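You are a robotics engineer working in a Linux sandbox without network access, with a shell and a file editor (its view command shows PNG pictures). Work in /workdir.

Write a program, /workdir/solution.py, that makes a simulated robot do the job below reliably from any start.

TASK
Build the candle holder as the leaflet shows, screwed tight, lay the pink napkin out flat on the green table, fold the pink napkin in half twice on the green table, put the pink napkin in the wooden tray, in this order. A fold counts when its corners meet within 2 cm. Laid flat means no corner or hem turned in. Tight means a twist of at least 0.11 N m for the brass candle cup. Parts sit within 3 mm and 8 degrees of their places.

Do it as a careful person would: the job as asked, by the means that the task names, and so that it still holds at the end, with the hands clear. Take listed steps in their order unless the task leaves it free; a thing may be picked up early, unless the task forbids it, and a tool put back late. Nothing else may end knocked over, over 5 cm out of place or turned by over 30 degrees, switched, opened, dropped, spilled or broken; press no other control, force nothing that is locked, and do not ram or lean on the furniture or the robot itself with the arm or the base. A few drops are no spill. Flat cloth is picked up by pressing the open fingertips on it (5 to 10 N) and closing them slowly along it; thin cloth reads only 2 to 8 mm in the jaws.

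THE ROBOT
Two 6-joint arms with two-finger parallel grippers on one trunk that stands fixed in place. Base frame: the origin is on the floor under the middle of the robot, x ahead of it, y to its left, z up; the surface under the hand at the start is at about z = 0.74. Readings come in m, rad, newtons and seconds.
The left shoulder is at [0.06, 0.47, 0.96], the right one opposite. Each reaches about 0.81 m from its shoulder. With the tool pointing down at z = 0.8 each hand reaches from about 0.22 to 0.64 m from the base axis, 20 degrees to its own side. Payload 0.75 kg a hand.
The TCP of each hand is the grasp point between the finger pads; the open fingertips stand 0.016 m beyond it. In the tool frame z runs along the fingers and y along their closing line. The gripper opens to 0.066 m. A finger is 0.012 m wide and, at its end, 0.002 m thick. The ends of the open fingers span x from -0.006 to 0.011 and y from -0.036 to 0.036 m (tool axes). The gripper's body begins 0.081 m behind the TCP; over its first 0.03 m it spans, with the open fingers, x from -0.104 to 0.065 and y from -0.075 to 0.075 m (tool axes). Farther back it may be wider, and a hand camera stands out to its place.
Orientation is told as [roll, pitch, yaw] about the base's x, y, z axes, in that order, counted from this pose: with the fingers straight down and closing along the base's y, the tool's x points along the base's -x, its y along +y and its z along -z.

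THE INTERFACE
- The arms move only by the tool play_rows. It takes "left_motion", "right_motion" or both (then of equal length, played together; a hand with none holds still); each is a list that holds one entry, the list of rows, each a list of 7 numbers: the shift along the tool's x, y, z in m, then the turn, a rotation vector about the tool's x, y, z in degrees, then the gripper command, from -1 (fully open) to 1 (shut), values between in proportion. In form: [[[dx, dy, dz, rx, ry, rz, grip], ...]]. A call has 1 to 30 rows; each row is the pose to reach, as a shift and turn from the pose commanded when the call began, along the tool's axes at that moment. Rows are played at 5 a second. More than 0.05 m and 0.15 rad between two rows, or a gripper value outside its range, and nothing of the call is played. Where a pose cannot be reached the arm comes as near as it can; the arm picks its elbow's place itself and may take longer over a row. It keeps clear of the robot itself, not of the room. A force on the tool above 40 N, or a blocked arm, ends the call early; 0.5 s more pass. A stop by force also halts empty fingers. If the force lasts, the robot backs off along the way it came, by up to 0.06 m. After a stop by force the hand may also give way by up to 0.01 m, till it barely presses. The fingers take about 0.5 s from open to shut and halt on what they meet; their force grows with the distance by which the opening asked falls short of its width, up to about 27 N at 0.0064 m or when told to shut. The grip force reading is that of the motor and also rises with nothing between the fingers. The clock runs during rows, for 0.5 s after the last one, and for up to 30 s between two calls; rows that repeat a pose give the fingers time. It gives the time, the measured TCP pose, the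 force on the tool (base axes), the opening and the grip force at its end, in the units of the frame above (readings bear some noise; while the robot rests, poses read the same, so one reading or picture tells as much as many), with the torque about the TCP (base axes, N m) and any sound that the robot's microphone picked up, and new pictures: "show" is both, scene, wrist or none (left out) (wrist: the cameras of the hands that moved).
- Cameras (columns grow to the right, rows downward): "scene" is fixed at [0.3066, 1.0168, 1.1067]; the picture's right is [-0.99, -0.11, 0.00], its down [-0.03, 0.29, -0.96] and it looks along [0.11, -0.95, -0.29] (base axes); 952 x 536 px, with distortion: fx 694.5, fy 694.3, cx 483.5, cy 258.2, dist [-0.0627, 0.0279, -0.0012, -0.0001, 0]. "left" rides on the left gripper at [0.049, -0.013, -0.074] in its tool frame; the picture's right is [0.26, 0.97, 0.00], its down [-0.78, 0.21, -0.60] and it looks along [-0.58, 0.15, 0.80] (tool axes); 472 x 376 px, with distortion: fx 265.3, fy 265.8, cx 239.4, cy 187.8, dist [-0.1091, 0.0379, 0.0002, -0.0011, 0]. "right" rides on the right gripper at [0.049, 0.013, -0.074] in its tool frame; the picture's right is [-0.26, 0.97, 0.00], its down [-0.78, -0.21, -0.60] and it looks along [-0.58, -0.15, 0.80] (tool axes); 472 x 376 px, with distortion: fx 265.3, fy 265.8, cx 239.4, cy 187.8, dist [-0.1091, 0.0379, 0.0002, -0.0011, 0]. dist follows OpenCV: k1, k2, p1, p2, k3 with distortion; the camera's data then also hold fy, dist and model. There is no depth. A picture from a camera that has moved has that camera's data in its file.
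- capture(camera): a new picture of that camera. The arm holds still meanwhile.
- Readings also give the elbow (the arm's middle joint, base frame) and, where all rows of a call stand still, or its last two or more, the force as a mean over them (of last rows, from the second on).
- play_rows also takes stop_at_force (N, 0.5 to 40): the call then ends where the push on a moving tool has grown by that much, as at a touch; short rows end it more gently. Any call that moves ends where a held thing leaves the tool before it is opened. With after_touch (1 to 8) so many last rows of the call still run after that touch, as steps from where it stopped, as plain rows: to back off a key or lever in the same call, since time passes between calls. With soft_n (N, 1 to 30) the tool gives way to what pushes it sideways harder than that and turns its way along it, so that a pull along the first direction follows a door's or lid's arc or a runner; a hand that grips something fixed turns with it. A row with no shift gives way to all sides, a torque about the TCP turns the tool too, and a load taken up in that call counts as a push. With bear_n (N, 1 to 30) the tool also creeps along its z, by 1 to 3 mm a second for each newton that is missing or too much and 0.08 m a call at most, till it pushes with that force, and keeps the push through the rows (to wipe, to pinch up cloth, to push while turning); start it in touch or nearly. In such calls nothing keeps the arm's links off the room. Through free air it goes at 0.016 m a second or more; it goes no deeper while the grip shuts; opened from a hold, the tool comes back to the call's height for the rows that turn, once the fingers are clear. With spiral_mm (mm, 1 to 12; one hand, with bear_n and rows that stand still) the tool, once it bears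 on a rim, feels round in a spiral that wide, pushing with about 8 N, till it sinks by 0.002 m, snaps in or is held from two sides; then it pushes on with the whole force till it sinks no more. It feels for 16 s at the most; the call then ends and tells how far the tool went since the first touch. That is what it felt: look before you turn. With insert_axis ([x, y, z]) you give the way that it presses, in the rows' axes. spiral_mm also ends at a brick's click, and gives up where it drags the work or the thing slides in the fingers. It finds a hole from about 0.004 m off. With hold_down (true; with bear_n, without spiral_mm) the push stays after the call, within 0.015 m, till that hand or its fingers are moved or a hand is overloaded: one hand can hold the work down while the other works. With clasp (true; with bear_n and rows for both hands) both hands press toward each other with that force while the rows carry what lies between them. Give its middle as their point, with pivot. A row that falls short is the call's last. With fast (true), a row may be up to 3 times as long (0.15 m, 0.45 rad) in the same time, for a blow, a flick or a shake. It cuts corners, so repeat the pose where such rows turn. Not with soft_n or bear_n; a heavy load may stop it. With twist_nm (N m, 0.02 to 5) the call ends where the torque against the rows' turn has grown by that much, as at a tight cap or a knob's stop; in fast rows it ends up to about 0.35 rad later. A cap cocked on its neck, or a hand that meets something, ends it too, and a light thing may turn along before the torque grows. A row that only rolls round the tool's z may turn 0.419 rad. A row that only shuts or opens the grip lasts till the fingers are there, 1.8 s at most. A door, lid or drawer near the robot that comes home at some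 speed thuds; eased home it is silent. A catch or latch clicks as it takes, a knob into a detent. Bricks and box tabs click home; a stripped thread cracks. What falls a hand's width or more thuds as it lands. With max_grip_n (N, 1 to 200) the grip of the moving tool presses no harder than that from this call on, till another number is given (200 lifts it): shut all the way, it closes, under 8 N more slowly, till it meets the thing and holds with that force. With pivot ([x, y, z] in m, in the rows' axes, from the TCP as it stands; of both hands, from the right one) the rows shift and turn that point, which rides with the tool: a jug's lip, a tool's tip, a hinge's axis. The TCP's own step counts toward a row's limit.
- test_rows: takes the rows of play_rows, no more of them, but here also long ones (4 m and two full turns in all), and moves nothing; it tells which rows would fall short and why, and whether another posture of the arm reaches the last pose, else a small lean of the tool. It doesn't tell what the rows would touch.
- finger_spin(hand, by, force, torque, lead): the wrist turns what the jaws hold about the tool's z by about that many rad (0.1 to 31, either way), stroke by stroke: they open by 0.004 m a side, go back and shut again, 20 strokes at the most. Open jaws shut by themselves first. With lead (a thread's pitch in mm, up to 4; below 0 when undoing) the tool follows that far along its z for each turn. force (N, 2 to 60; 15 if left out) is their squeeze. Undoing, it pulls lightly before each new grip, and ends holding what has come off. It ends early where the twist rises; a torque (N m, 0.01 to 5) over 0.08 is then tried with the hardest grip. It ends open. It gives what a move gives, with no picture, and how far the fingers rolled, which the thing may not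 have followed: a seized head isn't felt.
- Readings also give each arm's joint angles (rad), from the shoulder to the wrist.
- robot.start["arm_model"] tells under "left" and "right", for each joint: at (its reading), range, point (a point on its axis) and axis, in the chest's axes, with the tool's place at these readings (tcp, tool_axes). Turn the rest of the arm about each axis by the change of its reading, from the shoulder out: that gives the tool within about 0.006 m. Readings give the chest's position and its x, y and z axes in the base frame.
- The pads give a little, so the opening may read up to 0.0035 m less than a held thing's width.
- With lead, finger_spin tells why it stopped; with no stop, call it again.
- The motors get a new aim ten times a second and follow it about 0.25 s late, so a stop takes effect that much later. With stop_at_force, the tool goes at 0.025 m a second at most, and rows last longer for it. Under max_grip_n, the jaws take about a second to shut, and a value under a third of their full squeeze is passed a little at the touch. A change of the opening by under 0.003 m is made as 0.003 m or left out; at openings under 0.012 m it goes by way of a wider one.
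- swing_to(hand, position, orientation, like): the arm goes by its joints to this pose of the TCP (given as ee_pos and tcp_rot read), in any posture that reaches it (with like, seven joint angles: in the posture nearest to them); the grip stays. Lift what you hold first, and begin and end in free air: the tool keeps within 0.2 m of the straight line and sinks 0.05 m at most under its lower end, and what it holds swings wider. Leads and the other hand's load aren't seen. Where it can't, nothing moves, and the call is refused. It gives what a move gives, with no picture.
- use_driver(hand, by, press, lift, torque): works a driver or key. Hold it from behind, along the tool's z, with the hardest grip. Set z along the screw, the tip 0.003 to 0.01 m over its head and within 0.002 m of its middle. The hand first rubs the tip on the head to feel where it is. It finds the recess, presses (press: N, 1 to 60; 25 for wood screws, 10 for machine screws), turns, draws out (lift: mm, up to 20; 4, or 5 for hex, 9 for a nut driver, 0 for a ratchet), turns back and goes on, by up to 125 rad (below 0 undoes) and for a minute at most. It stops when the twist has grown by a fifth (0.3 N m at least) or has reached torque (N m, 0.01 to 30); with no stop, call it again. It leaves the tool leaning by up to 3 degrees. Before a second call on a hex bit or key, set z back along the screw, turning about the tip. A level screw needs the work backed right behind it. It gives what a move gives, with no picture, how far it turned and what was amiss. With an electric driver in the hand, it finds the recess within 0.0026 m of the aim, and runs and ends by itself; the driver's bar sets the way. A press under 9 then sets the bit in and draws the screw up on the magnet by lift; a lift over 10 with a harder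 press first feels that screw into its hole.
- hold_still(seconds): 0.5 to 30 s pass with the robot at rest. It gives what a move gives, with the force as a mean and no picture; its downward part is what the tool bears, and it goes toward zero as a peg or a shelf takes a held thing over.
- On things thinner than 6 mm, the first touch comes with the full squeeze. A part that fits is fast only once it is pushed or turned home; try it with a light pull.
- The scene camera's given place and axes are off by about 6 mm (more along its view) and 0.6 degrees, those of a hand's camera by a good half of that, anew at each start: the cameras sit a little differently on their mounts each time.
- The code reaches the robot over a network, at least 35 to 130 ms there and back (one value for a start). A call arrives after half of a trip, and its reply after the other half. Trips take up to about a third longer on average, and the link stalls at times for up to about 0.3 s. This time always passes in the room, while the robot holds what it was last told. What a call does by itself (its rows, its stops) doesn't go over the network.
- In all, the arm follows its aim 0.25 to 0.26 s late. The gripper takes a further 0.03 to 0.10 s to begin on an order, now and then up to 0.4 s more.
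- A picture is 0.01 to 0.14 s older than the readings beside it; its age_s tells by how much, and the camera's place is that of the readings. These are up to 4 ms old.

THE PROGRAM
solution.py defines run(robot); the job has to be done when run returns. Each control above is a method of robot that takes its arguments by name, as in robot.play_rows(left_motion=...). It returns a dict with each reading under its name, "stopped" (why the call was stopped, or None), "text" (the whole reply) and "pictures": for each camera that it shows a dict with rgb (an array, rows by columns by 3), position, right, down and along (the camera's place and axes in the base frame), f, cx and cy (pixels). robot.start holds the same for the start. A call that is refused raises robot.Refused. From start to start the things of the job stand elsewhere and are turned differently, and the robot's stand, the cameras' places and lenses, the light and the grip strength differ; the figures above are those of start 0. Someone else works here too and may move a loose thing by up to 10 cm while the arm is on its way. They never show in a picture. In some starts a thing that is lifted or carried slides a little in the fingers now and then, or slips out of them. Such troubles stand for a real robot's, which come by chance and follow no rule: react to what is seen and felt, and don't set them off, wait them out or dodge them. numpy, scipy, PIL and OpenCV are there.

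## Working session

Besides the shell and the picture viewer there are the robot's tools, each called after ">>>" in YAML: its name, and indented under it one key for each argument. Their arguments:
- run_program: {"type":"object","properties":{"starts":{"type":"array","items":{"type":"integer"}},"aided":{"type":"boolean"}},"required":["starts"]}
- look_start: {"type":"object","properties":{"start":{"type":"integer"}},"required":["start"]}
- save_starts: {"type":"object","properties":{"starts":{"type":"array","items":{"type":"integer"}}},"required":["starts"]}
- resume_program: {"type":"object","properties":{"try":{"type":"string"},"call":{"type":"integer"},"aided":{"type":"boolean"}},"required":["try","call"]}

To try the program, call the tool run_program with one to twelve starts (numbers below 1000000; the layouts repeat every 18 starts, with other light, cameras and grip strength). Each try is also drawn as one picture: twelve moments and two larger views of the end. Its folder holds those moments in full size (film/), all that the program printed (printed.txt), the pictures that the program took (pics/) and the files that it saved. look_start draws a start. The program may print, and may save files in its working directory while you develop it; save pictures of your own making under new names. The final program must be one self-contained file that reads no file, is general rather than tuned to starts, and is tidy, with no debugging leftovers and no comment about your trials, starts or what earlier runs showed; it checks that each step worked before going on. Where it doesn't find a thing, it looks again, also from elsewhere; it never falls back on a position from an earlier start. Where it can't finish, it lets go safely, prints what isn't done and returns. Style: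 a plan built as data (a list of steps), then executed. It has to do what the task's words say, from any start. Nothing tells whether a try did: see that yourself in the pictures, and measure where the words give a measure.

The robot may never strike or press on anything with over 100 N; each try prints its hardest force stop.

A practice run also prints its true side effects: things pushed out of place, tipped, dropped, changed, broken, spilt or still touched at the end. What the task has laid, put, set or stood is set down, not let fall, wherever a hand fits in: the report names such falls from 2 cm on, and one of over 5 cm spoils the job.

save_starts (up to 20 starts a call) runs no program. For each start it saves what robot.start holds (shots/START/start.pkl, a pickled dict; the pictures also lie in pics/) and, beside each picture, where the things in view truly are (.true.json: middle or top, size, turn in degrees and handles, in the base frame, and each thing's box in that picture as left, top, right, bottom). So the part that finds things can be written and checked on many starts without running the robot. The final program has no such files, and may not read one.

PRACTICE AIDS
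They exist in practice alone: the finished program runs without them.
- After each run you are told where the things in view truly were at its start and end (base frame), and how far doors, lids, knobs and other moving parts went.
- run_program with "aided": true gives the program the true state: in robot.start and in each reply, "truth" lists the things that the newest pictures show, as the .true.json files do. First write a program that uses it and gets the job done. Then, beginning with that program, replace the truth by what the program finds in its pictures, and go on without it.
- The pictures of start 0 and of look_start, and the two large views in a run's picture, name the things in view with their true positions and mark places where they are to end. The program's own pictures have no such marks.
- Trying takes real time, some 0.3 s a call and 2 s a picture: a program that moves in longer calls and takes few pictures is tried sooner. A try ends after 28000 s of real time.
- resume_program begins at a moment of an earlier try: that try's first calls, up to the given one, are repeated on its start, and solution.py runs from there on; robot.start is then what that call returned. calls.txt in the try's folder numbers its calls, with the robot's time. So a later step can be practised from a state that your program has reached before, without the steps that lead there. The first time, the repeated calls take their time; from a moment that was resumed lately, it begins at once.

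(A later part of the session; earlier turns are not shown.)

```bash
cd /workdir && cat src/40_seeing.py src/50_parts_seeing.py src/60_napkin_seeing.py
```

```text
# --------------------------------------------------------------------------------------------
# Seeing: colours, and the table top from above
# --------------------------------------------------------------------------------------------

def log_colour(rgb):
    """Red over green, blue over green and brightness, as logarithms."""
    logs = np.log(cv2.GaussianBlur(rgb.astype(np.float32), (0, 0), 0.6) + 4)
    return np.stack([logs[..., 0] - logs[..., 1], logs[..., 2] - logs[..., 1], logs.mean(2)], -1)


def table_colour(views):
    """The log colour of the green table, as the camera of these views renders it."""
    modes = []
    for view in views:
        colours = log_colour(view.rgb)[view.free]
        colours = colours[(colours[:, :2].sum(1) < -0.04) & (colours[:, 2] > np.percentile(colours[:, 2], 30))]
        if len(colours) > 5000:
            counts, reds, blues = np.histogram2d(colours[:, 0], colours[:, 1], 100, [[-0.5, 0.5]] * 2)
            i, j = np.unravel_index(cv2.GaussianBlur(counts, (0, 0), 1.5).argmax(), counts.shape)
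            near = np.linalg.norm(colours[:, :2] - [reds[i] + 0.005, blues[j] + 0.005], axis=1) < 0.04
            modes.append(np.median(colours[near], 0))
    if not modes:
        raise Failed("the green table is not in view")
    return np.median(modes, 0).astype(np.float32)


def near_colour(tint, first, last, within):
    """Which pixels lie within this distance of the stretch of hues from first to last."""
    line = np.subtract(last, first)
    share = np.clip((tint[..., :2] - first) @ line / max(line @ line, 1e-9), 0, 1)
    return np.linalg.norm(tint[..., :2] - first - share[..., None] * line, axis=-1) < within


def is_table(tint):
    return near_colour(tint, (0, 0), (0.02, 0), 0.07) & (tint[..., 2] > -0.9)


def is_pink(tint):
    return near_colour(tint, (0.38, 0.16), (0.5, 0.19), 0.065)


def is_cloth(tint):
    return near_colour(tint, (0.15, 0.07), (0.52, 0.19), 0.075) & (tint[..., 0] > 0.095) & (tint[..., 2] > -1.2)


def disc(radius):
    return cv2.getStructuringElement(cv2.MORPH_ELLIPSE, (2 * radius + 1,) * 2)


def grown(mask, radius):
    """The mask grown by this many pixels, or shrunk if they are below zero."""
    return (cv2.dilate if radius > 0 else cv2.erode)(mask.astype(np.uint8), disc(abs(radius))) > 0


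class Map:
    """A square of a level over the table as seen from above; rows run along x and columns along y."""

    def __init__(self, views, centre, half, height=0.001, step=0.001):
        self.step, self.origin = step, np.asarray(centre)[:2] - half
        count = round(2 * half / step)
        self.xy = self.origin + step * np.stack(np.mgrid[:count, :count], -1)
        points = np.dstack([self.xy, np.full((count, count), TABLE_Z + height)])
        self.tints = np.array([view.sample(view.tint, points) for view in views])
        self.seen = np.array([view.sample(view.free.astype(np.float32), points) > 0.99 for view in views])
        sharpness = np.array([(view.pos[2] - TABLE_Z) / np.linalg.norm(points - view.pos, axis=-1) ** 3 for view in views])
        self.best = (sharpness * self.seen).argmax(0)
        self.tint = np.take_along_axis(self.tints, self.best[None, ..., None], 0)[0]
        self.known = self.seen.any(0)

    def anywhere(self, test):
        """The pixels that pass a colour test in at least one view."""
        return (test(self.tints) & self.seen).any(0)

    def read(self, image, xy):
        """Values of an image of this map at an array of places."""
        pixels = (np.asarray(xy) - self.origin)[..., ::-1] / self.step
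        values = pick(np.asarray(image, np.float32), pixels.reshape(1, -1, 2))
        return values.reshape(pixels.shape[:-1] + np.shape(image)[2:])

    def outline(self, mask):
        """The places along the rim of the mask's largest patch, counterclockwise, one step apart."""
        contours = cv2.findContours(mask.astype(np.uint8), cv2.RETR_EXTERNAL, cv2.CHAIN_APPROX_NONE)[0]
        rim = self.origin + self.step * max(contours, key=cv2.contourArea)[:, 0, ::-1]
        if cv2.contourArea(rim.astype(np.float32), True) < 0:
            rim = rim[::-1]
        rim = sum(np.roll(rim, k, 0) for k in range(-2, 3)) / 5
        rim = np.r_[rim, rim[:1]]
        way = np.r_[0, np.cumsum(np.linalg.norm(np.diff(rim, axis=0), axis=1))]
        return np.stack([np.interp(np.arange(0, way[-1], self.step), way, rim[:, k]) for k in (0, 1)], 1)


# --------------------------------------------------------------------------------------------
# Seeing the parts of the candle holder
# --------------------------------------------------------------------------------------------

def is_red(tint):
    return (tint[..., 0] > 0.68) & (tint[..., 1] > -0.25)


def is_teal(tint):
    return (tint[..., 0] < -0.12) & (tint[..., 1] < 0.15)


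def is_brass(tint):
    return (tint[..., 1] < -0.3) & (tint[..., 0] + tint[..., 1] < -0.13)


def is_birch(tint):
    return near_colour(tint, (0.25, -0.2), (0.36, -0.33), 0.08)


@dataclasses.dataclass(eq=False)
class Part:
    """A round part of the holder."""

    name: str
    radius: float
    height: float
    seat: float         # the height of its underside in the finished holder
    width: float        # where it is held
    gap: float          # of the fingers as they go round it
    ledge: float        # the height of what the fingertips then come down on
    hold: float         # and their height as they hold it
    colour: object      # the test for its colour
    shown: list         # rings (height, inner radius, outer radius) that show this colour
    bare: list          # and rings that do not
    profile: list = ()  # heights and radii, if it can fall over

    @property
    def patch(self):
        """A looser shape that fits the part whether it stands or lies."""
        if not self.profile:
            return self
        return dataclasses.replace(self, shown=[(self.radius, 0.0, 0.7 * self.radius)],
                                   bare=[(self.radius, self.height / 2 + 0.009, self.height / 2 + 0.02)])


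FOOT = Part("birch foot", 0.047, 0.059, 0.0, 0.006, 0.03, 0.024, 0.024,
            is_birch, [(0.024, 0.008, 0.044)], [(0.024, 0.046, 0.058)])
COLLAR = Part("leaf collar", 0.056, 0.012, 0.024, 0.018, 0.028, 0.005, 0.005,
              is_teal, [(0.005, 0.0, 0.042)], [(0.005, 0.044, 0.066)])
RING = Part("berry ring", 0.03, 0.012, 0.036, 0.058, OPENING, 0.0, 0.0,
            is_red, [(0.007, 0.015, 0.029)], [(0.012, 0.0, 0.009), (0.006, 0.03, 0.04)])
DISH = Part("drip dish", 0.027, 0.011, 0.048, 0.054, OPENING, 0.0, 0.0,
            is_brass, [(0.001, 0.008, 0.027), (0.011, 0.012, 0.027)], [(0.006, 0.034, 0.044)])
CUP = Part("candle cup", 0.014, 0.03, 0.05, 0.028, 0.044, 0.0, 0.015,
           is_brass, [(0.001, 0.0, 0.0085), (0.011, 0.0, 0.014), (0.03, 0.008, 0.014)], [(0.016, 0.022, 0.034)],
           [(0.0, 0.008), (0.0099, 0.008), (0.01, 0.014), (0.03, 0.014)])
CANDLE = Part("candle", 0.0105, 0.075, 0.06, 0.021, 0.038, 0.0, 0.032,
              is_red, [(h, 0.0, 0.0105) for h in (0.022, 0.045, 0.067)], [(0.055, 0.014, 0.03)],
              [(0.0, 0.009), (0.0015, 0.0105), (0.067, 0.0105), (0.072, 0.007), (0.075, 0.002)])
PARTS = [FOOT, COLLAR, RING, DISH, CUP, CANDLE]


def silhouette(view, foot, axis, profile):
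    """The pixels that a round thing with this profile covers."""
    first = unit(np.cross(axis, [0.6, 0.48, 0.64]))
    angles = np.linspace(0, 2 * math.pi, 20, endpoint=False)[:, None]
    circle = np.cos(angles) * first + np.sin(angles) * np.cross(axis, first)
    pixels = view.project([foot + height * axis + radius * circle for height, radius in profile])
    mask = np.zeros(view.rgb.shape[:2], np.uint8)
    if pixels.min() > -2000:
        for pair in zip(pixels, pixels[1:]):
            cv2.fillConvexPoly(mask, cv2.convexHull(np.round(16 * np.concatenate(pair)).astype(np.int32)), 1, shift=4)
    return mask > 0


def open_to_view(view, covers, others):
    """The pixels that show no finger, nothing of the covers' colours and none of the other things."""
    hidden = grown(grown(np.any([cover(view.tint) for cover in covers], 0), -2), 4)
    for xy, radius, height in others:
        hidden |= silhouette(view, at(xy), UP, [(0, radius + 0.006), (height + 0.003, radius + 0.006)])
    return view.free & ~hidden


def find_part(views, part, centre, half, step=0.001, base=0.0, covers=(is_pink,), others=()):
    """The place within a square where the part most likely stands, and how well it fits there, up to 1.

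    Its underside is taken to be at the height base. Things of the colours in covers may hide some of it.
    Others, each with its place, radius and height, are not to be mistaken for it.
    """
    border = round(0.07 / step)
    offsets = step * np.linalg.norm(np.mgrid[-border:border + 1, -border:border + 1], axis=0)
    count = 2 * (round(half / step) + border) + 1
    xy = np.asarray(centre)[:2] + step * (np.stack(np.mgrid[:count, :count], -1) - count // 2)
    clear = [open_to_view(view, covers, others) for view in views]
    masks = {colour: [np.dstack([colour(view.tint) & free, free]).astype(np.float32) for view, free in zip(views, clear)]
             for colour in (part.colour, is_table)}

    def share(colour, height, inner, outer, unseen):
        points = np.dstack([xy, np.full((count, count), TABLE_Z + base + height)])
        both = sum(view.sample(mask, points) for view, mask in zip(views, masks[colour]))
        ring = np.clip(np.minimum(offsets - inner + (inner == 0), outer - offsets) / step + 0.5, 0, 1)
        coloured, seen = cv2.filter2D(both, -1, ring / ring.sum())[border:-border, border:-border].transpose(2, 0, 1)
        return np.clip(np.maximum(coloured + 0.03 * unseen, 0) / (seen + 0.03), 0, 1)

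    fit = (np.prod([share(part.colour, *ring, 0) for ring in part.shown], 0) ** (1 / len(part.shown))
           * np.prod([1 - share(part.colour, *ring, 1) ** 1.5 for ring in part.bare], 0))
    if half > 0.05:
        fit *= np.minimum(4 * share(is_table, -base, 0.05, 0.07, 0), 1)
    best = np.unravel_index(cv2.GaussianBlur(fit, (0, 0), 1).argmax(), fit.shape)
    return xy[border:, border:][best], float(fit[best])


def find_stance(view, part, near, others):
    """How a part that can fall over stands or lies near a place: its middle's place, its axis, and the fit."""
    clear = open_to_view(view, (is_pink,), others) & silhouette(view, at(near), UP, [(0, 0.06), (part.height, 0.06)])
    coloured = grown(part.colour(view.tint) & clear, 12) & (np.linalg.norm(view.tint[..., :2], axis=-1) > 0.14)
    coloured = grown(grown(coloured & clear, 3), -3)

    def pose(guess, lying):
        axis = np.r_[toward(guess[2] / part.height * 2), 0] if lying else UP
        return (at(guess, part.radius) - axis * part.height / 2 if lying else at(guess)), axis

    def overlap(guess, lying):
        drawn = silhouette(view, *pose(guess, lying), part.profile) & clear
        return np.count_nonzero(drawn & coloured) / max(np.count_nonzero(drawn | coloured), 1)

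    def refined(guess, lying):
        fit, ways = overlap(guess, lying), np.r_[np.eye(3)[:2 + lying], -np.eye(3)[:2 + lying]]
        for step in (0.012, 0.006, 0.003, 0.0015, 0.0007, 0.0003):
            while (best := max((overlap(guess + step * way, lying), k) for k, way in enumerate(ways)))[0] > fit:
                fit, guess = best[0], guess + step * ways[best[1]]
        return guess[:2], pose(guess, lying)[1], fit

    stances = [refined(np.r_[near, angle * part.height / 2], True) for angle in np.arange(8) * math.pi / 4]
    return max(stances + [refined(np.r_[near, 0], False)], key=lambda stance: stance[2])


def find_leaflet(spots):
    """A box round the leaflet's board, from the spots that lie in one sloping plane; or None."""
    spots = spots[(np.abs(spots - [0.72, 0.22, 0.89]) < [0.25, 0.45, 0.135]).all(1)]
    if len(spots) < 20:
        return None
    a, b, c = spots[np.random.default_rng(0).integers(len(spots), size=(3, 400))]
    normals = unit(np.cross(b - a, c - a))
    on = (np.abs(spots @ normals.T - dot(normals, a)) < 0.005) & (np.abs(normals[:, 0]) > 0.6)
    board = spots[on[:, on.sum(0).argmax()]]
    if len(board) < 20:
        return None
    normal = np.linalg.svd(board - board.mean(0), full_matrices=False)[2][2]
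    level = unit(np.cross(UP, normal))
    axes = np.stack([level, np.cross(normal, level), normal], 1)
    low, high = (board @ axes).min(0), (board @ axes).max(0)
    return Box(axes @ (low + high) / 2, axes, np.maximum((high - low) / 2 + [0.015, 0.06, 0], [0.21, 0.16, 0]))


class Room:
    """What stands where on the table."""

    def __init__(self, views, spots):
        self.map = Map(views, (0.5, 0.05), 0.6, step=0.004)
        self.leaflet = find_leaflet(spots)
        self.places, self.built = {}, []
        for part in PARTS:
            self.places[part] = find_part(views, part, (0.48, 0.25), 0.36, 0.003, others=self.others(part))[0]
        bare = self.map.anywhere(is_table)
        for part, xy in self.places.items():
            bare |= np.linalg.norm(self.map.xy - xy, axis=-1) < part.radius + 0.012
        self.space = cv2.distanceTransform(grown(grown(bare, 2), -2).astype(np.uint8), cv2.DIST_L2, 5) * self.map.step

    def things(self, but=None):
        """The place, radius and height of each loose part and of the holder as far as it is built."""
        things = [(self.places[part], part.radius, part.height) for part in PARTS if part not in self.built + [but]]
        if but not in self.built:
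            things += [(self.places[FOOT], part.radius, part.seat + part.height) for part in self.built]
        return things

    def others(self, part):
        """The place, radius and height of the things that a part could be mistaken for."""
        alike = [other for other in self.places if other.colour is part.colour and other is not part]
        return [(self.places[FOOT], other.radius, other.seat + other.height) if other in self.built
                else (self.places[other], other.radius, other.height) for other in alike]

    def boxes(self, but=None):
        """Boxes round all that the hands must keep off."""
        boxes = [Box(at(xy, height / 2), np.eye(3), (0.9 * radius, 0.9 * radius, height / 2))
                 for xy, radius, height in self.things(but)]
        return boxes + [self.leaflet] * (self.leaflet is not None)

    def free_spots(self, arm, part, radius, liking):
        """The spots in easy reach, with this much room round them, that a function of places likes best."""
        xy = self.map.xy[::3, ::3][self.space[::3, ::3] > radius + 0.012]
        far = np.linalg.norm(xy - arm.shoulder[:2], axis=1)
        room = np.where((far > 0.27) & (far < 0.53) & (xy[:, 0] > 0.29), 0.03, 0)
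        for place, own, _ in self.things(part):
            room = np.minimum(room, np.linalg.norm(xy - place, axis=1) - own - radius)
        if self.leaflet:
            above = np.c_[xy, np.full(len(xy), TABLE_Z + 0.16)]
            room = np.minimum(room, Box(above, np.eye(3), (0.115, 0.115, 0.04)).gap(self.leaflet))
        order = np.argsort(np.maximum(far - 0.46, 0) - liking(xy) - 3 * room)
        if not (room > 0.008).any():
            raise Failed("there is no room for the " + part.name)
        return xy[order[room[order] > 0.008][:60]]


# --------------------------------------------------------------------------------------------
# Seeing the napkin
# --------------------------------------------------------------------------------------------

SIDE = 0.32             # of the napkin
CHECK = 0.04            # the spacing of its white lines


class Corner:
    """A corner of the napkin's outline, with the directions of its two sides: the second lies left of the first."""

    def __init__(self, xy, first, second, index):
        self.xy, self.first, self.second, self.index = xy, first, second, index
        self.score = 0.0

    @property
    def inward(self):
        return unit(self.first + self.second)


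class Napkin:
    """The napkin as it lies, from views of the hands' cameras."""

    def __init__(self, views, centre, half=0.3):
        self.map = top = Map(views, centre, half)
        pink = grown(grown(top.anywhere(is_pink), -2), 9)
        mask = grown(grown(pink & top.anywhere(is_cloth), 3), -3) & ~top.anywhere(is_table)
        mask = grown(grown(mask, -2), 2)
        if mask.sum() < 3000:
            raise Failed("the napkin is not in view")
        self.rim = top.outline(mask)
        self.mask = np.zeros(mask.shape, np.uint8)
        cv2.fillPoly(self.mask, [np.round((self.rim - top.origin)[:, ::-1] / top.step).astype(np.int32)], 1)
        self.area = self.mask.sum() * top.step ** 2
        self.centre = top.xy[self.mask > 0].mean(0)
        self.whole = top.read(grown(top.known, -3), self.rim).mean() > 0.99
        self.depth = cv2.distanceTransform(self.mask, cv2.DIST_L2, 5) * top.step
        self.corners = self.find_corners()

    def find_corners(self):
        """The sharp turns of the outline, scored by how much they look like a true corner lying flat."""
        rim, corners = self.rim, []
        ahead, behind = np.roll(rim, -18, 0) - rim, rim - np.roll(rim, 18, 0)
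        bend = wrap(np.arctan2(ahead[:, 1], ahead[:, 0]) - np.arctan2(behind[:, 1], behind[:, 0]))
        peak = bend >= np.max([np.roll(bend, k) for k in range(-12, 13)], 0)
        for index in np.flatnonzero(peak & (bend > 0.7)):
            lines = []
            for way in (1, -1):
                points = rim[(index + way * np.arange(5, 34)) % len(rim)]
                direction = np.linalg.svd(points - points.mean(0), full_matrices=False)[2][0]
                lines.append((points.mean(0), direction * np.sign(direction @ (points[-1] - points[0]))))
            (a, first), (b, second) = lines
            xy = rim[index]
            if across(first) @ second > 0.6:
                xy = a + first * np.linalg.solve(np.c_[first, -second], b - a)[0]
            corner = Corner(xy if norm(xy - rim[index]) < 0.01 else rim[index], first, second, index)
            corner.score = self.likeness(corner) * math.exp(-(first @ second / 0.4) ** 2)
            corners.append(corner)
        return sorted(corners, key=lambda corner: -corner.score)

    def likeness(self, corner):
        """How well the white lines near a corner run along both of its sides, as they do at a hem."""
        steps = np.arange(0.002, 0.056, 0.002)
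        u, v = np.meshgrid(steps, steps, indexing="ij")
        places = corner.xy + u[..., None] * corner.first + v[..., None] * corner.second
        best = 0.0
        for tint, seen in zip(self.map.tints, self.map.seen):
            if self.map.read(seen, places).mean() < 0.97:
                continue
            white = -np.clip(self.map.read(tint[..., 0], places), 0.15, 0.55)
            lines = [np.exp(-(((steps - shift + CHECK / 2) % CHECK - CHECK / 2) / 0.0035) ** 2)
                     for shift in np.arange(-0.002, 0.008, 0.002)]
            for a in lines:
                for b in lines:
                    best = max(best, np.corrcoef(np.maximum.outer(a, b).ravel(), white.ravel())[0, 1])
        return best
```

```bash
cd /workdir && cat src/55_holder.py
```

```text
# --------------------------------------------------------------------------------------------
# Building the candle holder
# --------------------------------------------------------------------------------------------

class Builder:
    """The left hand's work on the candle holder."""

    def __init__(self, body, room):
        self.body, self.room, self.arm = body, room, body.left
        self.held = None        # the part in the fingers
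        self.middle = None      # the middle of its underside, in tool axes
        self.axis = None        # and its axis
        self.level = 0.0        # how much higher than it is the holder's place feels to the hand

    def go(self, *path, **options):
        return self.body.go(self.arm, *path, **options)

    def over(self, xy, height, rot):
        """The pose near this orientation that has the fingertips at this height over a place."""
        return self.arm.reaching(at(xy, height), rot) or (at(xy, height) - TIP * rot[:, 2], rot)

    def fly(self, pose, **options):
        """Take the empty hand over everything on the table to a pose."""
        height = max(height for _, _, height in self.room.things()) + 0.035
        here = self.arm.pose
        if norm(pose[0][:2] - here[0][:2]) > 0.02 or norm(turn_of(pose[1] @ here[1].T)) > 0.3:
            if self.arm.tip[2] < TABLE_Z + height - 0.01:
                self.go(self.over(self.arm.tip, height, here[1]))
            self.body.travel({self.arm: raised(pose, max(0, TABLE_Z + height + TIP - pose[0][2]))}, **options)
        self.go(pose, **options)

    def crowding(self, part, pos, rot):
        """For poses with the fingers round a part: how hemmed in the hand is; infinite where it cannot go."""
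        arm = self.arm
        outward = 0.015 * unit((pos - arm.shoulder) * [1, 1, 0])
        hand = [hand_box((pos, rot)), Box(pos + rot @ [0.003, 0, 0], rot, (0.012, part.gap / 2 + 0.008, TIP)),
                Box(pos + rot @ [0, 0, -0.05], rot, (0.03, part.gap / 2 + 0.022, 0.034))]
        open_to_it = arm.reaches(pos, rot) & arm.reaches(pos + outward + 0.04 * UP, rot) & (hand[0].gap(TABLE) > 0)
        cost = np.where(open_to_it, 0.1 * arm.wrist(pos, rot)[:, 5] ** 2, np.inf)
        for box in self.room.boxes(part):
            cost += 400 * np.maximum(0.012 - np.min([own.gap(box) for own in hand], 0), 0)
        return cost

    def grasp_pose(self, part, xy, view=None):
        """The most upright pose that has the fingertips down round a standing part, clear of its neighbours."""
        yaws, leans = np.meshgrid(np.radians(np.arange(-90, 91, 10)), np.arange(-10, 17) * 0.05)
        rot = np.array([attitude(self.arm.bearing(xy) + yaw, lean) for yaw, lean in zip(yaws.flat, leans.flat)])
        pos = at(xy, part.ledge + 0.005) - (TIP - 0.005) * rot[:, :, 2]
        cost = self.crowding(part, pos, rot) + 6 * np.abs(leans).ravel()
        if view and part.ledge == 0:
            tips = [at(xy) + rot @ [x, y * part.gap / 2, 0] for x in (-0.008, 0, 0.012) for y in (-1.1, -0.9, 0.9, 1.1)]
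            cost += 3 * view.sample(is_cloth(view.tint).astype(np.float32), np.array(tips)).mean(0)
        return cheapest(cost, pos, rot, "the " + part.name + " is out of reach")

    def search(self, part):
        """Look for a part over the whole left half of the table."""
        views = []
        for x, y, yaw in ((0.28, 0.40, -0.3), (0.42, 0.42, -1.0), (0.42, 0.25, -0.2), (0.30, 0.18, -0.6), (0.36, 0.05, 0.2)):
            self.fly(self.over((x, y), 0.22, attitude(yaw)), grip=-1)
            views.append(self.body.view(self.arm))
        xy, fit = find_part(views, part.patch, (0.48, 0.22), 0.38, 0.003, others=self.room.others(part))
        say("W search", part.name, xy, fit)
        if fit < 0.3:
            raise Again("the " + part.name + " is not to be seen")
        self.room.places[part] = xy

    def sight(self, part):
        """Hover over a part until it is seen standing right under the hand. Returns the pose to take it in."""
        view, others = None, self.room.others(part)
        for _ in range(8):
            xy = self.room.places[part]
            rot = self.grasp_pose(part, xy, view)[1]
            self.fly(self.over(xy, 0.11, rot), grip=-1)
            view = self.body.view(self.arm)
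            found, fit = find_part([view], part.patch, xy, 0.015, others=others)
            if fit < 0.5:
                found, fit = find_part([view], part.patch, xy, 0.12, 0.002, others=others)
            axis = UP
            if fit > 0.35 and part.profile:
                found, axis, fit = find_stance(view, part, found, others)
            say("W sight", part.name, found, axis[2], round(fit, 2), true_of(self.body, part) - np.r_[found, 0])
            if fit < 0.35:
                self.search(part)
                continue
            self.room.places[part] = found
            pose = self.grasp_pose(part, found, view)
            if norm(found - xy) < 0.012 and axis[2] == 0:
                self.stand_up(part, found, axis)
            elif norm(found - xy) < 0.012 and norm(turn_of(pose[1] @ rot.T)) < 0.4:
                return pose
        raise Again("the " + part.name + " is not where it was seen")

    def sink(self, pose, heights):
        """Come down to a pose by these heights over it, mending the hand's drift at each."""
        for height in heights:
            self.body.follow({self.arm: [between(self.arm.pose, raised(pose, height), 0.6), raised(pose, height)]})
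        for _ in range(3):
            if norm((pose[0] - self.arm.pos)[:2]) > 0.0009:
                self.body.follow({self.arm: [raised(pose, heights[-1])]})

    def shut(self, part):
        """Shut the fingers on a part. Tells whether it is in them; if not, they open again."""
        arm = self.arm
        self.body.still([arm], [grip_for(width) for width in np.linspace(arm.width, part.width - 0.003, 4)[1:]] + [1])
        say("W grip", part.name, arm.width, arm.force)
        if not -0.005 < arm.width - part.width < 0.003:
            self.body.still([arm], [grip_for(part.gap)])
            return False
        self.held = part
        return True

    def close_on(self, part, pose, above, hold, foot, axis):
        """From above a pose, feel for its ledge with the fingertips, rise by hold and grip the part."""
        arm, body = self.arm, self.body
        body.still([arm], [grip_for(part.gap)])
        self.sink(pose, [above - 0.005])
        self.go(raised(pose, 0.003), speed=0.05)
        body.follow({arm: [raised(pose, -0.001)] * 2}, press=2.0)
        level = arm.pos[2] - pose[0][2]
        say("W touch", part.name, arm.pos - pose[0], arm.force)
        if level > 0.007:
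            self.go(raised(pose, above))
            raise Again("a finger came down on something beside the " + part.name)
        body.follow({arm: [raised(pose, level + hold * share) for share in (0, 0.4, 0.8, 1, 1, 1)]})
        if hold > 0.005:
            body.settle({arm: raised(pose, level + hold)}, within=0.0015, tries=2)
        self.note_hold(foot + level * UP, axis)
        if not self.shut(part):
            raise Again("the " + part.name + " is not in the fingers")

    def note_hold(self, foot, axis):
        """Note how a part with this underside and axis sits between the fingers."""
        self.axis = unit(self.arm.rot.T @ axis * [1, 0, 1])
        self.middle = self.arm.rot.T @ (foot - self.arm.pos) * [1, 0, 1]

    def take(self, part):
        """Find a part and grip it where it stands."""
        pose, seen = self.sight(part), self.room.places[part]
        above = part.height - part.ledge + 0.012
        self.go(raised(pose, above), grip=-1)
        view = self.body.view(self.arm)
        xy, fit = find_stance(view, part, seen, self.room.others(part))[::2] if part.profile else find_part([view], part, seen, 0.012)
        say("W near", part.name, xy, round(fit, 2), xy - seen, true_of(self.body, part) - np.r_[xy, 0])
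        if fit < 0.3 or norm(xy - seen) > 0.008:
            raise Again("the " + part.name + " has moved")
        self.close_on(part, (pose[0] + np.r_[xy - seen, 0], pose[1]), above, part.hold - part.ledge, at(xy), UP)

    def stand_up(self, part, xy, axis):
        """Grip a part that has fallen over aslant from its top end, and set it down upright.

        Where the wrist cannot lean that way, grip it from above and only lay it crosswise to the arm.
        """
        arm = self.arm
        ways = [(way, lean) for way in (1, -1) for lean in (0, 0.65, 0.7, 0.75, 0.8, 0.85, 0.9, 0.95)]
        rot = np.array([attitude(heading(-way * axis), way * lean) for way, lean in ways])
        grasp = at(xy, part.radius) + axis * (part.hold + 0.005 - part.height / 2)
        lowest = np.minimum(0.008 * rot[:, 2, :1], -0.002 * rot[:, 2, :1])
        pos = grasp - rot[:, :, 2] * (TIP + (part.radius + lowest) / rot[:, 2, 2:])
        cost = self.crowding(part, pos, rot) + [4 * abs(lean - 0.8 - 0.1 * way) for way, lean in ways]
        pose = cheapest(cost, pos, rot, "the " + part.name + " lies out of reach")
        self.fly(raised(pose, 0.045), grip=-1)
        seen, pointing, fit = find_stance(self.body.view(arm), part, xy, self.room.others(part))
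        say("W lying", part.name, seen, pointing, fit, seen - xy, pose[1][:, 2])
        if norm(seen - xy) > 0.01 or pointing @ axis < 0.9:
            raise Again("the " + part.name + " does not lie as it seemed to")
        self.close_on(part, (pose[0] + np.r_[seen - xy, 0], pose[1]), 0.045, 0.0005, at(seen, part.radius) - axis * part.height / 2, axis)
        if pose[1][2, 2] < -0.99:
            spot = self.spots_near(part)[0]
            crosswise = arm.pos[2] * UP + np.r_[spot, 0], attitude(arm.bearing(spot) + math.copysign(math.pi / 2, arm.q[5]))
            height = max(height for _, _, height in self.room.things(part)) + 0.015
            self.carry(raised(arm.pose, height), raised(crosswise, height), crosswise, speed=0.1)
            self.room.places[part] = spot
            self.let_go()
        else:
            self.put_aside()

    def held_at(self):
        return self.arm.pos + self.arm.rot @ self.middle

    def see_held(self):
        """Where the held part seems to sit in the fingers, in tool axes."""
        thought = self.held_at()
        xy, fit = find_part([self.body.view(self.arm)], self.held, thought, 0.012, 0.0004, thought[2] - TABLE_Z)
        say("W hand", self.held.name, self.arm.rot.T @ np.r_[xy - thought[:2], 0], round(fit, 2))
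        if fit < 0.3:
            raise Again("the " + self.held.name + " sits askew in the fingers")
        return self.middle + self.arm.rot.T @ np.r_[xy - thought[:2], 0] * [1, 0, 1]

    def holding(self, xy, base, yaw):
        """The pose that has the held part upright, with its underside at this height over a place."""
        rot = attitude(yaw)
        swing = np.cross(rot @ self.axis, UP)
        rot = turn(unit(swing) * math.asin(norm(swing))) @ rot
        return at(xy, base) - rot @ self.middle, rot

    def check_held(self):
        if self.arm.width < self.held.width - 0.005:
            part, self.held = self.held, None
            self.room.places[FOOT if part in self.room.built else part] = self.held_at()[:2]
            raise Again("the " + part.name + " has slipped out")

    def carry(self, *path, **options):
        """Move with the held part, and make sure that it is still there."""
        for _ in range(3):
            stopped = self.go(*path, **options)
            self.check_held()
            if not stopped:
                return
            path = path[-1:]
        raise Again("the arm is held up")

    def bring(self, xy, base, yaw):
        """Carry the held part over whatever is in the way, to a height over a place."""
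        arm, part, start = self.arm, self.held, self.held_at()
        radius = COLLAR.radius if part in self.room.built else max(part.radius, 0.045)
        line = np.linspace(start[:2], xy, 30)
        height = max([0.012] + [height + 0.012 for place, own, height in self.room.things(part)
                                if np.linalg.norm(line - place, axis=1).min() < own + radius])
        path = [self.holding(start, height, yaw_of(arm.rot)), self.holding(xy, height, yaw)]
        if (arm.rot @ self.axis)[2] > 0.9 and arm.follows(*path):
            self.carry(path[0], speed=0.08)
            self.carry(path[1], self.holding(xy, base, yaw), speed=0.15)
            return
        height = max(height for _, _, height in self.room.things()) + 0.04
        self.carry(raised(arm.pose, height), speed=0.1)
        self.body.travel({arm: self.holding(xy, height, yaw)}, speed=0.15)
        self.check_held()
        self.carry(self.holding(xy, height, yaw), self.holding(xy, base, yaw), speed=0.1)

    def let_go(self):
        """Open the fingers a little and lift them off the part."""
        arm, part = self.arm, self.held
        self.body.follow({arm: [arm.pose] * 2})
        self.body.still([arm], [grip_for(width) for width in np.linspace(part.width, part.gap, 3)])
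        self.held = None
        self.go(raised(arm.pose, part.height - part.hold + 0.015), speed=0.08)

    def put(self, spots):
        """Set the held part down at one of these spots, the earlier the better. Returns the table's felt height."""
        arm, part = self.arm, self.held
        yaws = np.radians(np.arange(-180, 180, 20))
        poses = [self.holding(xy, 0, arm.bearing(xy) + yaw) for xy in spots for yaw in yaws]
        pos, rot = map(np.array, zip(*poses))
        cost = self.crowding(part, pos, rot) + 0.03 * np.repeat(np.arange(len(spots)), len(yaws))
        pos, rot = cheapest(cost + 0.1 * np.abs(arm.wrist(pos, rot)[:, 5] - arm.q[5]), pos, rot, "no free spot is in reach")
        xy, yaw = (pos + rot @ self.middle)[:2], yaw_of(rot)
        self.bring(xy, 0.012, yaw)
        self.carry(self.holding(xy, 0.002, yaw), speed=0.03)
        self.body.follow({arm: [self.holding(xy, -0.002, yaw)] * 2}, press=2.0)
        place = self.held_at()
        say("W put", part.name, place, arm.force, rot[:, 2])
        self.room.places[FOOT if part in self.room.built else part] = place[:2]
        self.let_go()
        return place[2] - TABLE_Z

    def spots_near(self, part):
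        here, radius = self.held_at()[:2], COLLAR.radius if part in self.room.built else max(part.radius, 0.045)
        return self.room.free_spots(self.arm, part, radius, lambda xy: -np.linalg.norm(xy - here, axis=1))

    def put_aside(self):
        self.put(self.spots_near(self.held))

    def sites(self, part):
        """Spots for the holder: as far from the napkin's side of the table as there is room."""
        here = self.room.places[FOOT]
        return self.room.free_spots(self.arm, part, COLLAR.radius, lambda xy: xy[:, 1] - 0.25 * np.linalg.norm(xy - here, axis=1))

    def set_foot(self):
        self.take(FOOT)
        self.level = self.put(self.sites(FOOT))
        self.room.built.append(FOOT)

    def find_stud(self, part):
        """Find the stud by a part on it, from opposite sides so that the errors of the views cancel."""
        arm, base = self.arm, part.seat + self.level
        for _ in range(3):
            xy, views = self.room.places[FOOT], []
            self.fly(self.over(xy, max(0.105, base + part.height + 0.02), attitude(arm.bearing(xy) + math.pi / 2)), grip=-1)
            for swing in (0, math.pi):
                if swing:
                    self.body.roll(arm, swing)
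                views.append(self.body.view(arm))
            (a, fit_a), (b, fit_b) = (find_part([view], part, xy, 0.02, 0.0005, base) for view in views)
            say("W stack", part.name, (a + b) / 2, a - b, round(min(fit_a, fit_b), 2), true_of(self.body, part) - np.r_[(a + b) / 2, 0])
            if min(fit_a, fit_b) > 0.5 and norm(a - b) < 0.008 and norm(a + b - 2 * xy) < 0.025:
                self.room.places[FOOT] = (a + b) / 2
                return True
            xy, fit = find_part(views, part, xy, 0.13, 0.002, base)
            if fit < 0.4 or part not in self.room.built:
                return False
            self.room.places[FOOT] = xy
        return False

    def look_at_holder(self):
        """Find the holder anew, by the uppermost of its broad parts."""
        if not self.find_stud([part for part in self.room.built if not part.profile][-1]):
            raise Again("the holder is not to be seen")

    def holder_is_below(self):
        """Whether the holder shows past the held part."""
        part, covers = (COLLAR, (is_red, is_brass)) if COLLAR in self.room.built else (FOOT, (is_teal,))
        xy, fit = find_part([self.body.view(self.arm)], part, self.room.places[FOOT], 0.01, 0.002, part.seat + self.level, covers)
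        say("W check", xy - self.room.places[FOOT], round(fit, 2))
        return fit > 0.25

    def over_stud(self, part):
        return norm(self.room.places[part] - self.room.places[FOOT]) < 0.01

    def enter(self, part, rim):
        """Take a part to the holder and start it over the stud's top or into the cup's mouth, at the height rim."""
        arm, body = self.arm, self.body
        self.take(part)
        if self.axis[2] > -0.999:
            self.put_aside()
            self.take(part)
        seen = self.see_held()
        if part is not CANDLE:      # too little of it shows between the fingers
            self.middle = seen
        xy, start, rim = self.room.places[FOOT], self.held_at()[:2], rim + self.level
        yaw = arm.bearing(xy)
        self.bring(xy + min(0.11, norm(start - xy)) * unit(start - xy), rim + 0.02, yaw)
        if norm(self.see_held() - seen) > 0.003:
            raise Again("the " + part.name + " has shifted in the fingers")
        self.carry(self.holding(xy, rim + 0.02, yaw), speed=0.12)
        if not self.holder_is_below():
            raise Again("the holder has moved")
        pose = self.holding(xy, rim, yaw)
        self.sink(pose, [0.012, 0.007, 0.004])
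        self.check_held()
        body.view(arm)
        say("W above", "true off", true_of(body, part) - true_of(body, FOOT) - np.r_[self.held_at()[:2] - xy, self.held_at()[2] - TABLE_Z - self.level], "believed", self.held_at() - at(xy, rim))
        self.carry(raised(pose, -0.006), speed=0.02, rest=1)
        say("W tried", self.held_at() - at(xy, rim), arm.force)
        if self.held_at()[2] > TABLE_Z + rim - 0.003:
            body.still([arm], [1] * 5, bear_n=5, spiral_mm=4)
            say("W spiral", self.held_at() - at(xy, rim), arm.force)
        off = self.held_at() - at(xy, rim)
        if off[2] > -0.003 or norm(off[:2]) > 0.009 or (part is CUP and off[2] < -0.011):
            self.carry(raised(pose, 0.025), speed=0.05)
            raise Again("the " + part.name + " does not go on")

    def seat(self, part, rim):
        """Put a part on the holder, lower it until it rests, and see that it sits there."""
        if not self.over_stud(part):
            self.enter(part, rim)
            xy, yaw = self.held_at()[:2], yaw_of(self.arm.rot)
            self.carry(self.holding(xy, part.seat + self.level + 0.002, yaw), speed=0.04)
            self.body.follow({self.arm: [self.holding(xy, part.seat + self.level - 0.001, yaw)] * 2}, press=2.0)
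            level = self.held_at()[2] - TABLE_Z - part.seat
            say("W seat", part.name, round(level - self.level, 4), round(level, 4), self.arm.force)
            if level - self.level > 0.006:
                self.carry(self.holding(xy, rim + self.level + 0.025, yaw), speed=0.04)
                raise Again("the " + part.name + " does not come to rest in its place")
            self.room.places[FOOT] = self.room.places[part] = self.held_at()[:2]
            self.level = level
            self.let_go()
        if not self.find_stud(part):
            self.search(part)
            raise Again("the " + part.name + " is not in its place")
        self.room.built.append(part)

    def thread(self, part):
        self.seat(part, FOOT.height)

    def stand_candle(self):
        self.seat(CANDLE, CUP.seat + CUP.height)

    def bear_down(self, force):
        self.body.follow({self.arm: [self.arm.pose] * 2}, press=force)

    def grip_cup(self, xy):
        """With open fingers round the cup on its stud, take hold of it well above the dish."""
        pose = at(xy, self.level + CUP.seat + 0.002 + CUP.hold + TIP), attitude(yaw_of(self.arm.rot))
        self.body.settle({self.arm: pose}, tries=2)
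        if not self.shut(CUP):
            self.search(CUP)
            raise Again("the candle cup has left the stud")

    def screw_cup(self):
        """Screw the cup down, bearing on it so that the foot does not turn along, until the twist is high."""
        arm, body, turned, slipped = self.arm, self.body, 0.0, 0
        if self.over_stud(CUP):
            xy = self.room.places[FOOT]
            self.fly(self.over(xy, 0.105, attitude(arm.bearing(xy))), grip=grip_for(CUP.gap))
            self.grip_cup(xy)
            turned = 8.0
        else:
            self.enter(CUP, FOOT.height)
        for _ in range(18):
            if arm.q[5] < -1.7:
                self.held, xy = None, arm.pos[:2]
                self.room.places[FOOT] = self.room.places[CUP] = xy
                self.bear_down(0)
                body.still([arm], [grip_for(CUP.width + 0.01)] * 2)
                body.roll(arm, arm.q[5] - 2.6)
                self.grip_cup(xy)
            self.bear_down(6 if turned < 17 else 9)
            before = arm.q[5]
            stopped = body.roll(arm, min(2.2, arm.q[5] + 2.1), 0.12, twist_nm=0.08)
            turned += before - arm.q[5]
            body.view(arm)
            say("W turn", round(turned, 2), arm.torque[2], arm.force[2], round(arm.tip[2] - TABLE_Z, 4), true_of(body, CUP), [body.robot.truth[n]["yaw"] for n in ("birch foot", "brass candle cup")])
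            if stopped and turned > 8:
                self.bear_down(10)
                stopped = body.roll(arm, 0.45, 0.03, twist_nm=0.16)
                body.view(arm)
                say("W tight", bool(stopped), arm.torque[2], arm.force[2], [body.robot.truth[n]["yaw"] for n in ("birch foot", "brass candle cup")])
                slipped += turned > 17
                if (stopped or slipped == 3) and abs(arm.width - CUP.width) < 0.005:
                    break
        else:
            self.let_go()
            raise Failed("the candle cup does not get tight")
        self.bear_down(0)
        self.room.places[FOOT] = arm.pos[:2]
        self.room.built.append(CUP)
        self.note_hold(at(arm.pos, self.level), UP)

    def clear_holder(self):
        """Move the holder by its cup if that leaves more room for the napkin, and let go of it."""
        if self.held:
            sites = self.sites(CUP)
            if sites[0][1] > self.room.places[FOOT][1] + 0.03:
                self.level = self.put(sites)
            else:
                self.let_go()
        self.look_at_holder()

    def recover(self):
        """After a mishap, set down what is held and make sure where the holder stands."""
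        if self.held:
            self.put_aside()
        if self.room.built and not any(self.over_stud(part) for part in PARTS if part not in self.room.built):
            self.look_at_holder()
```

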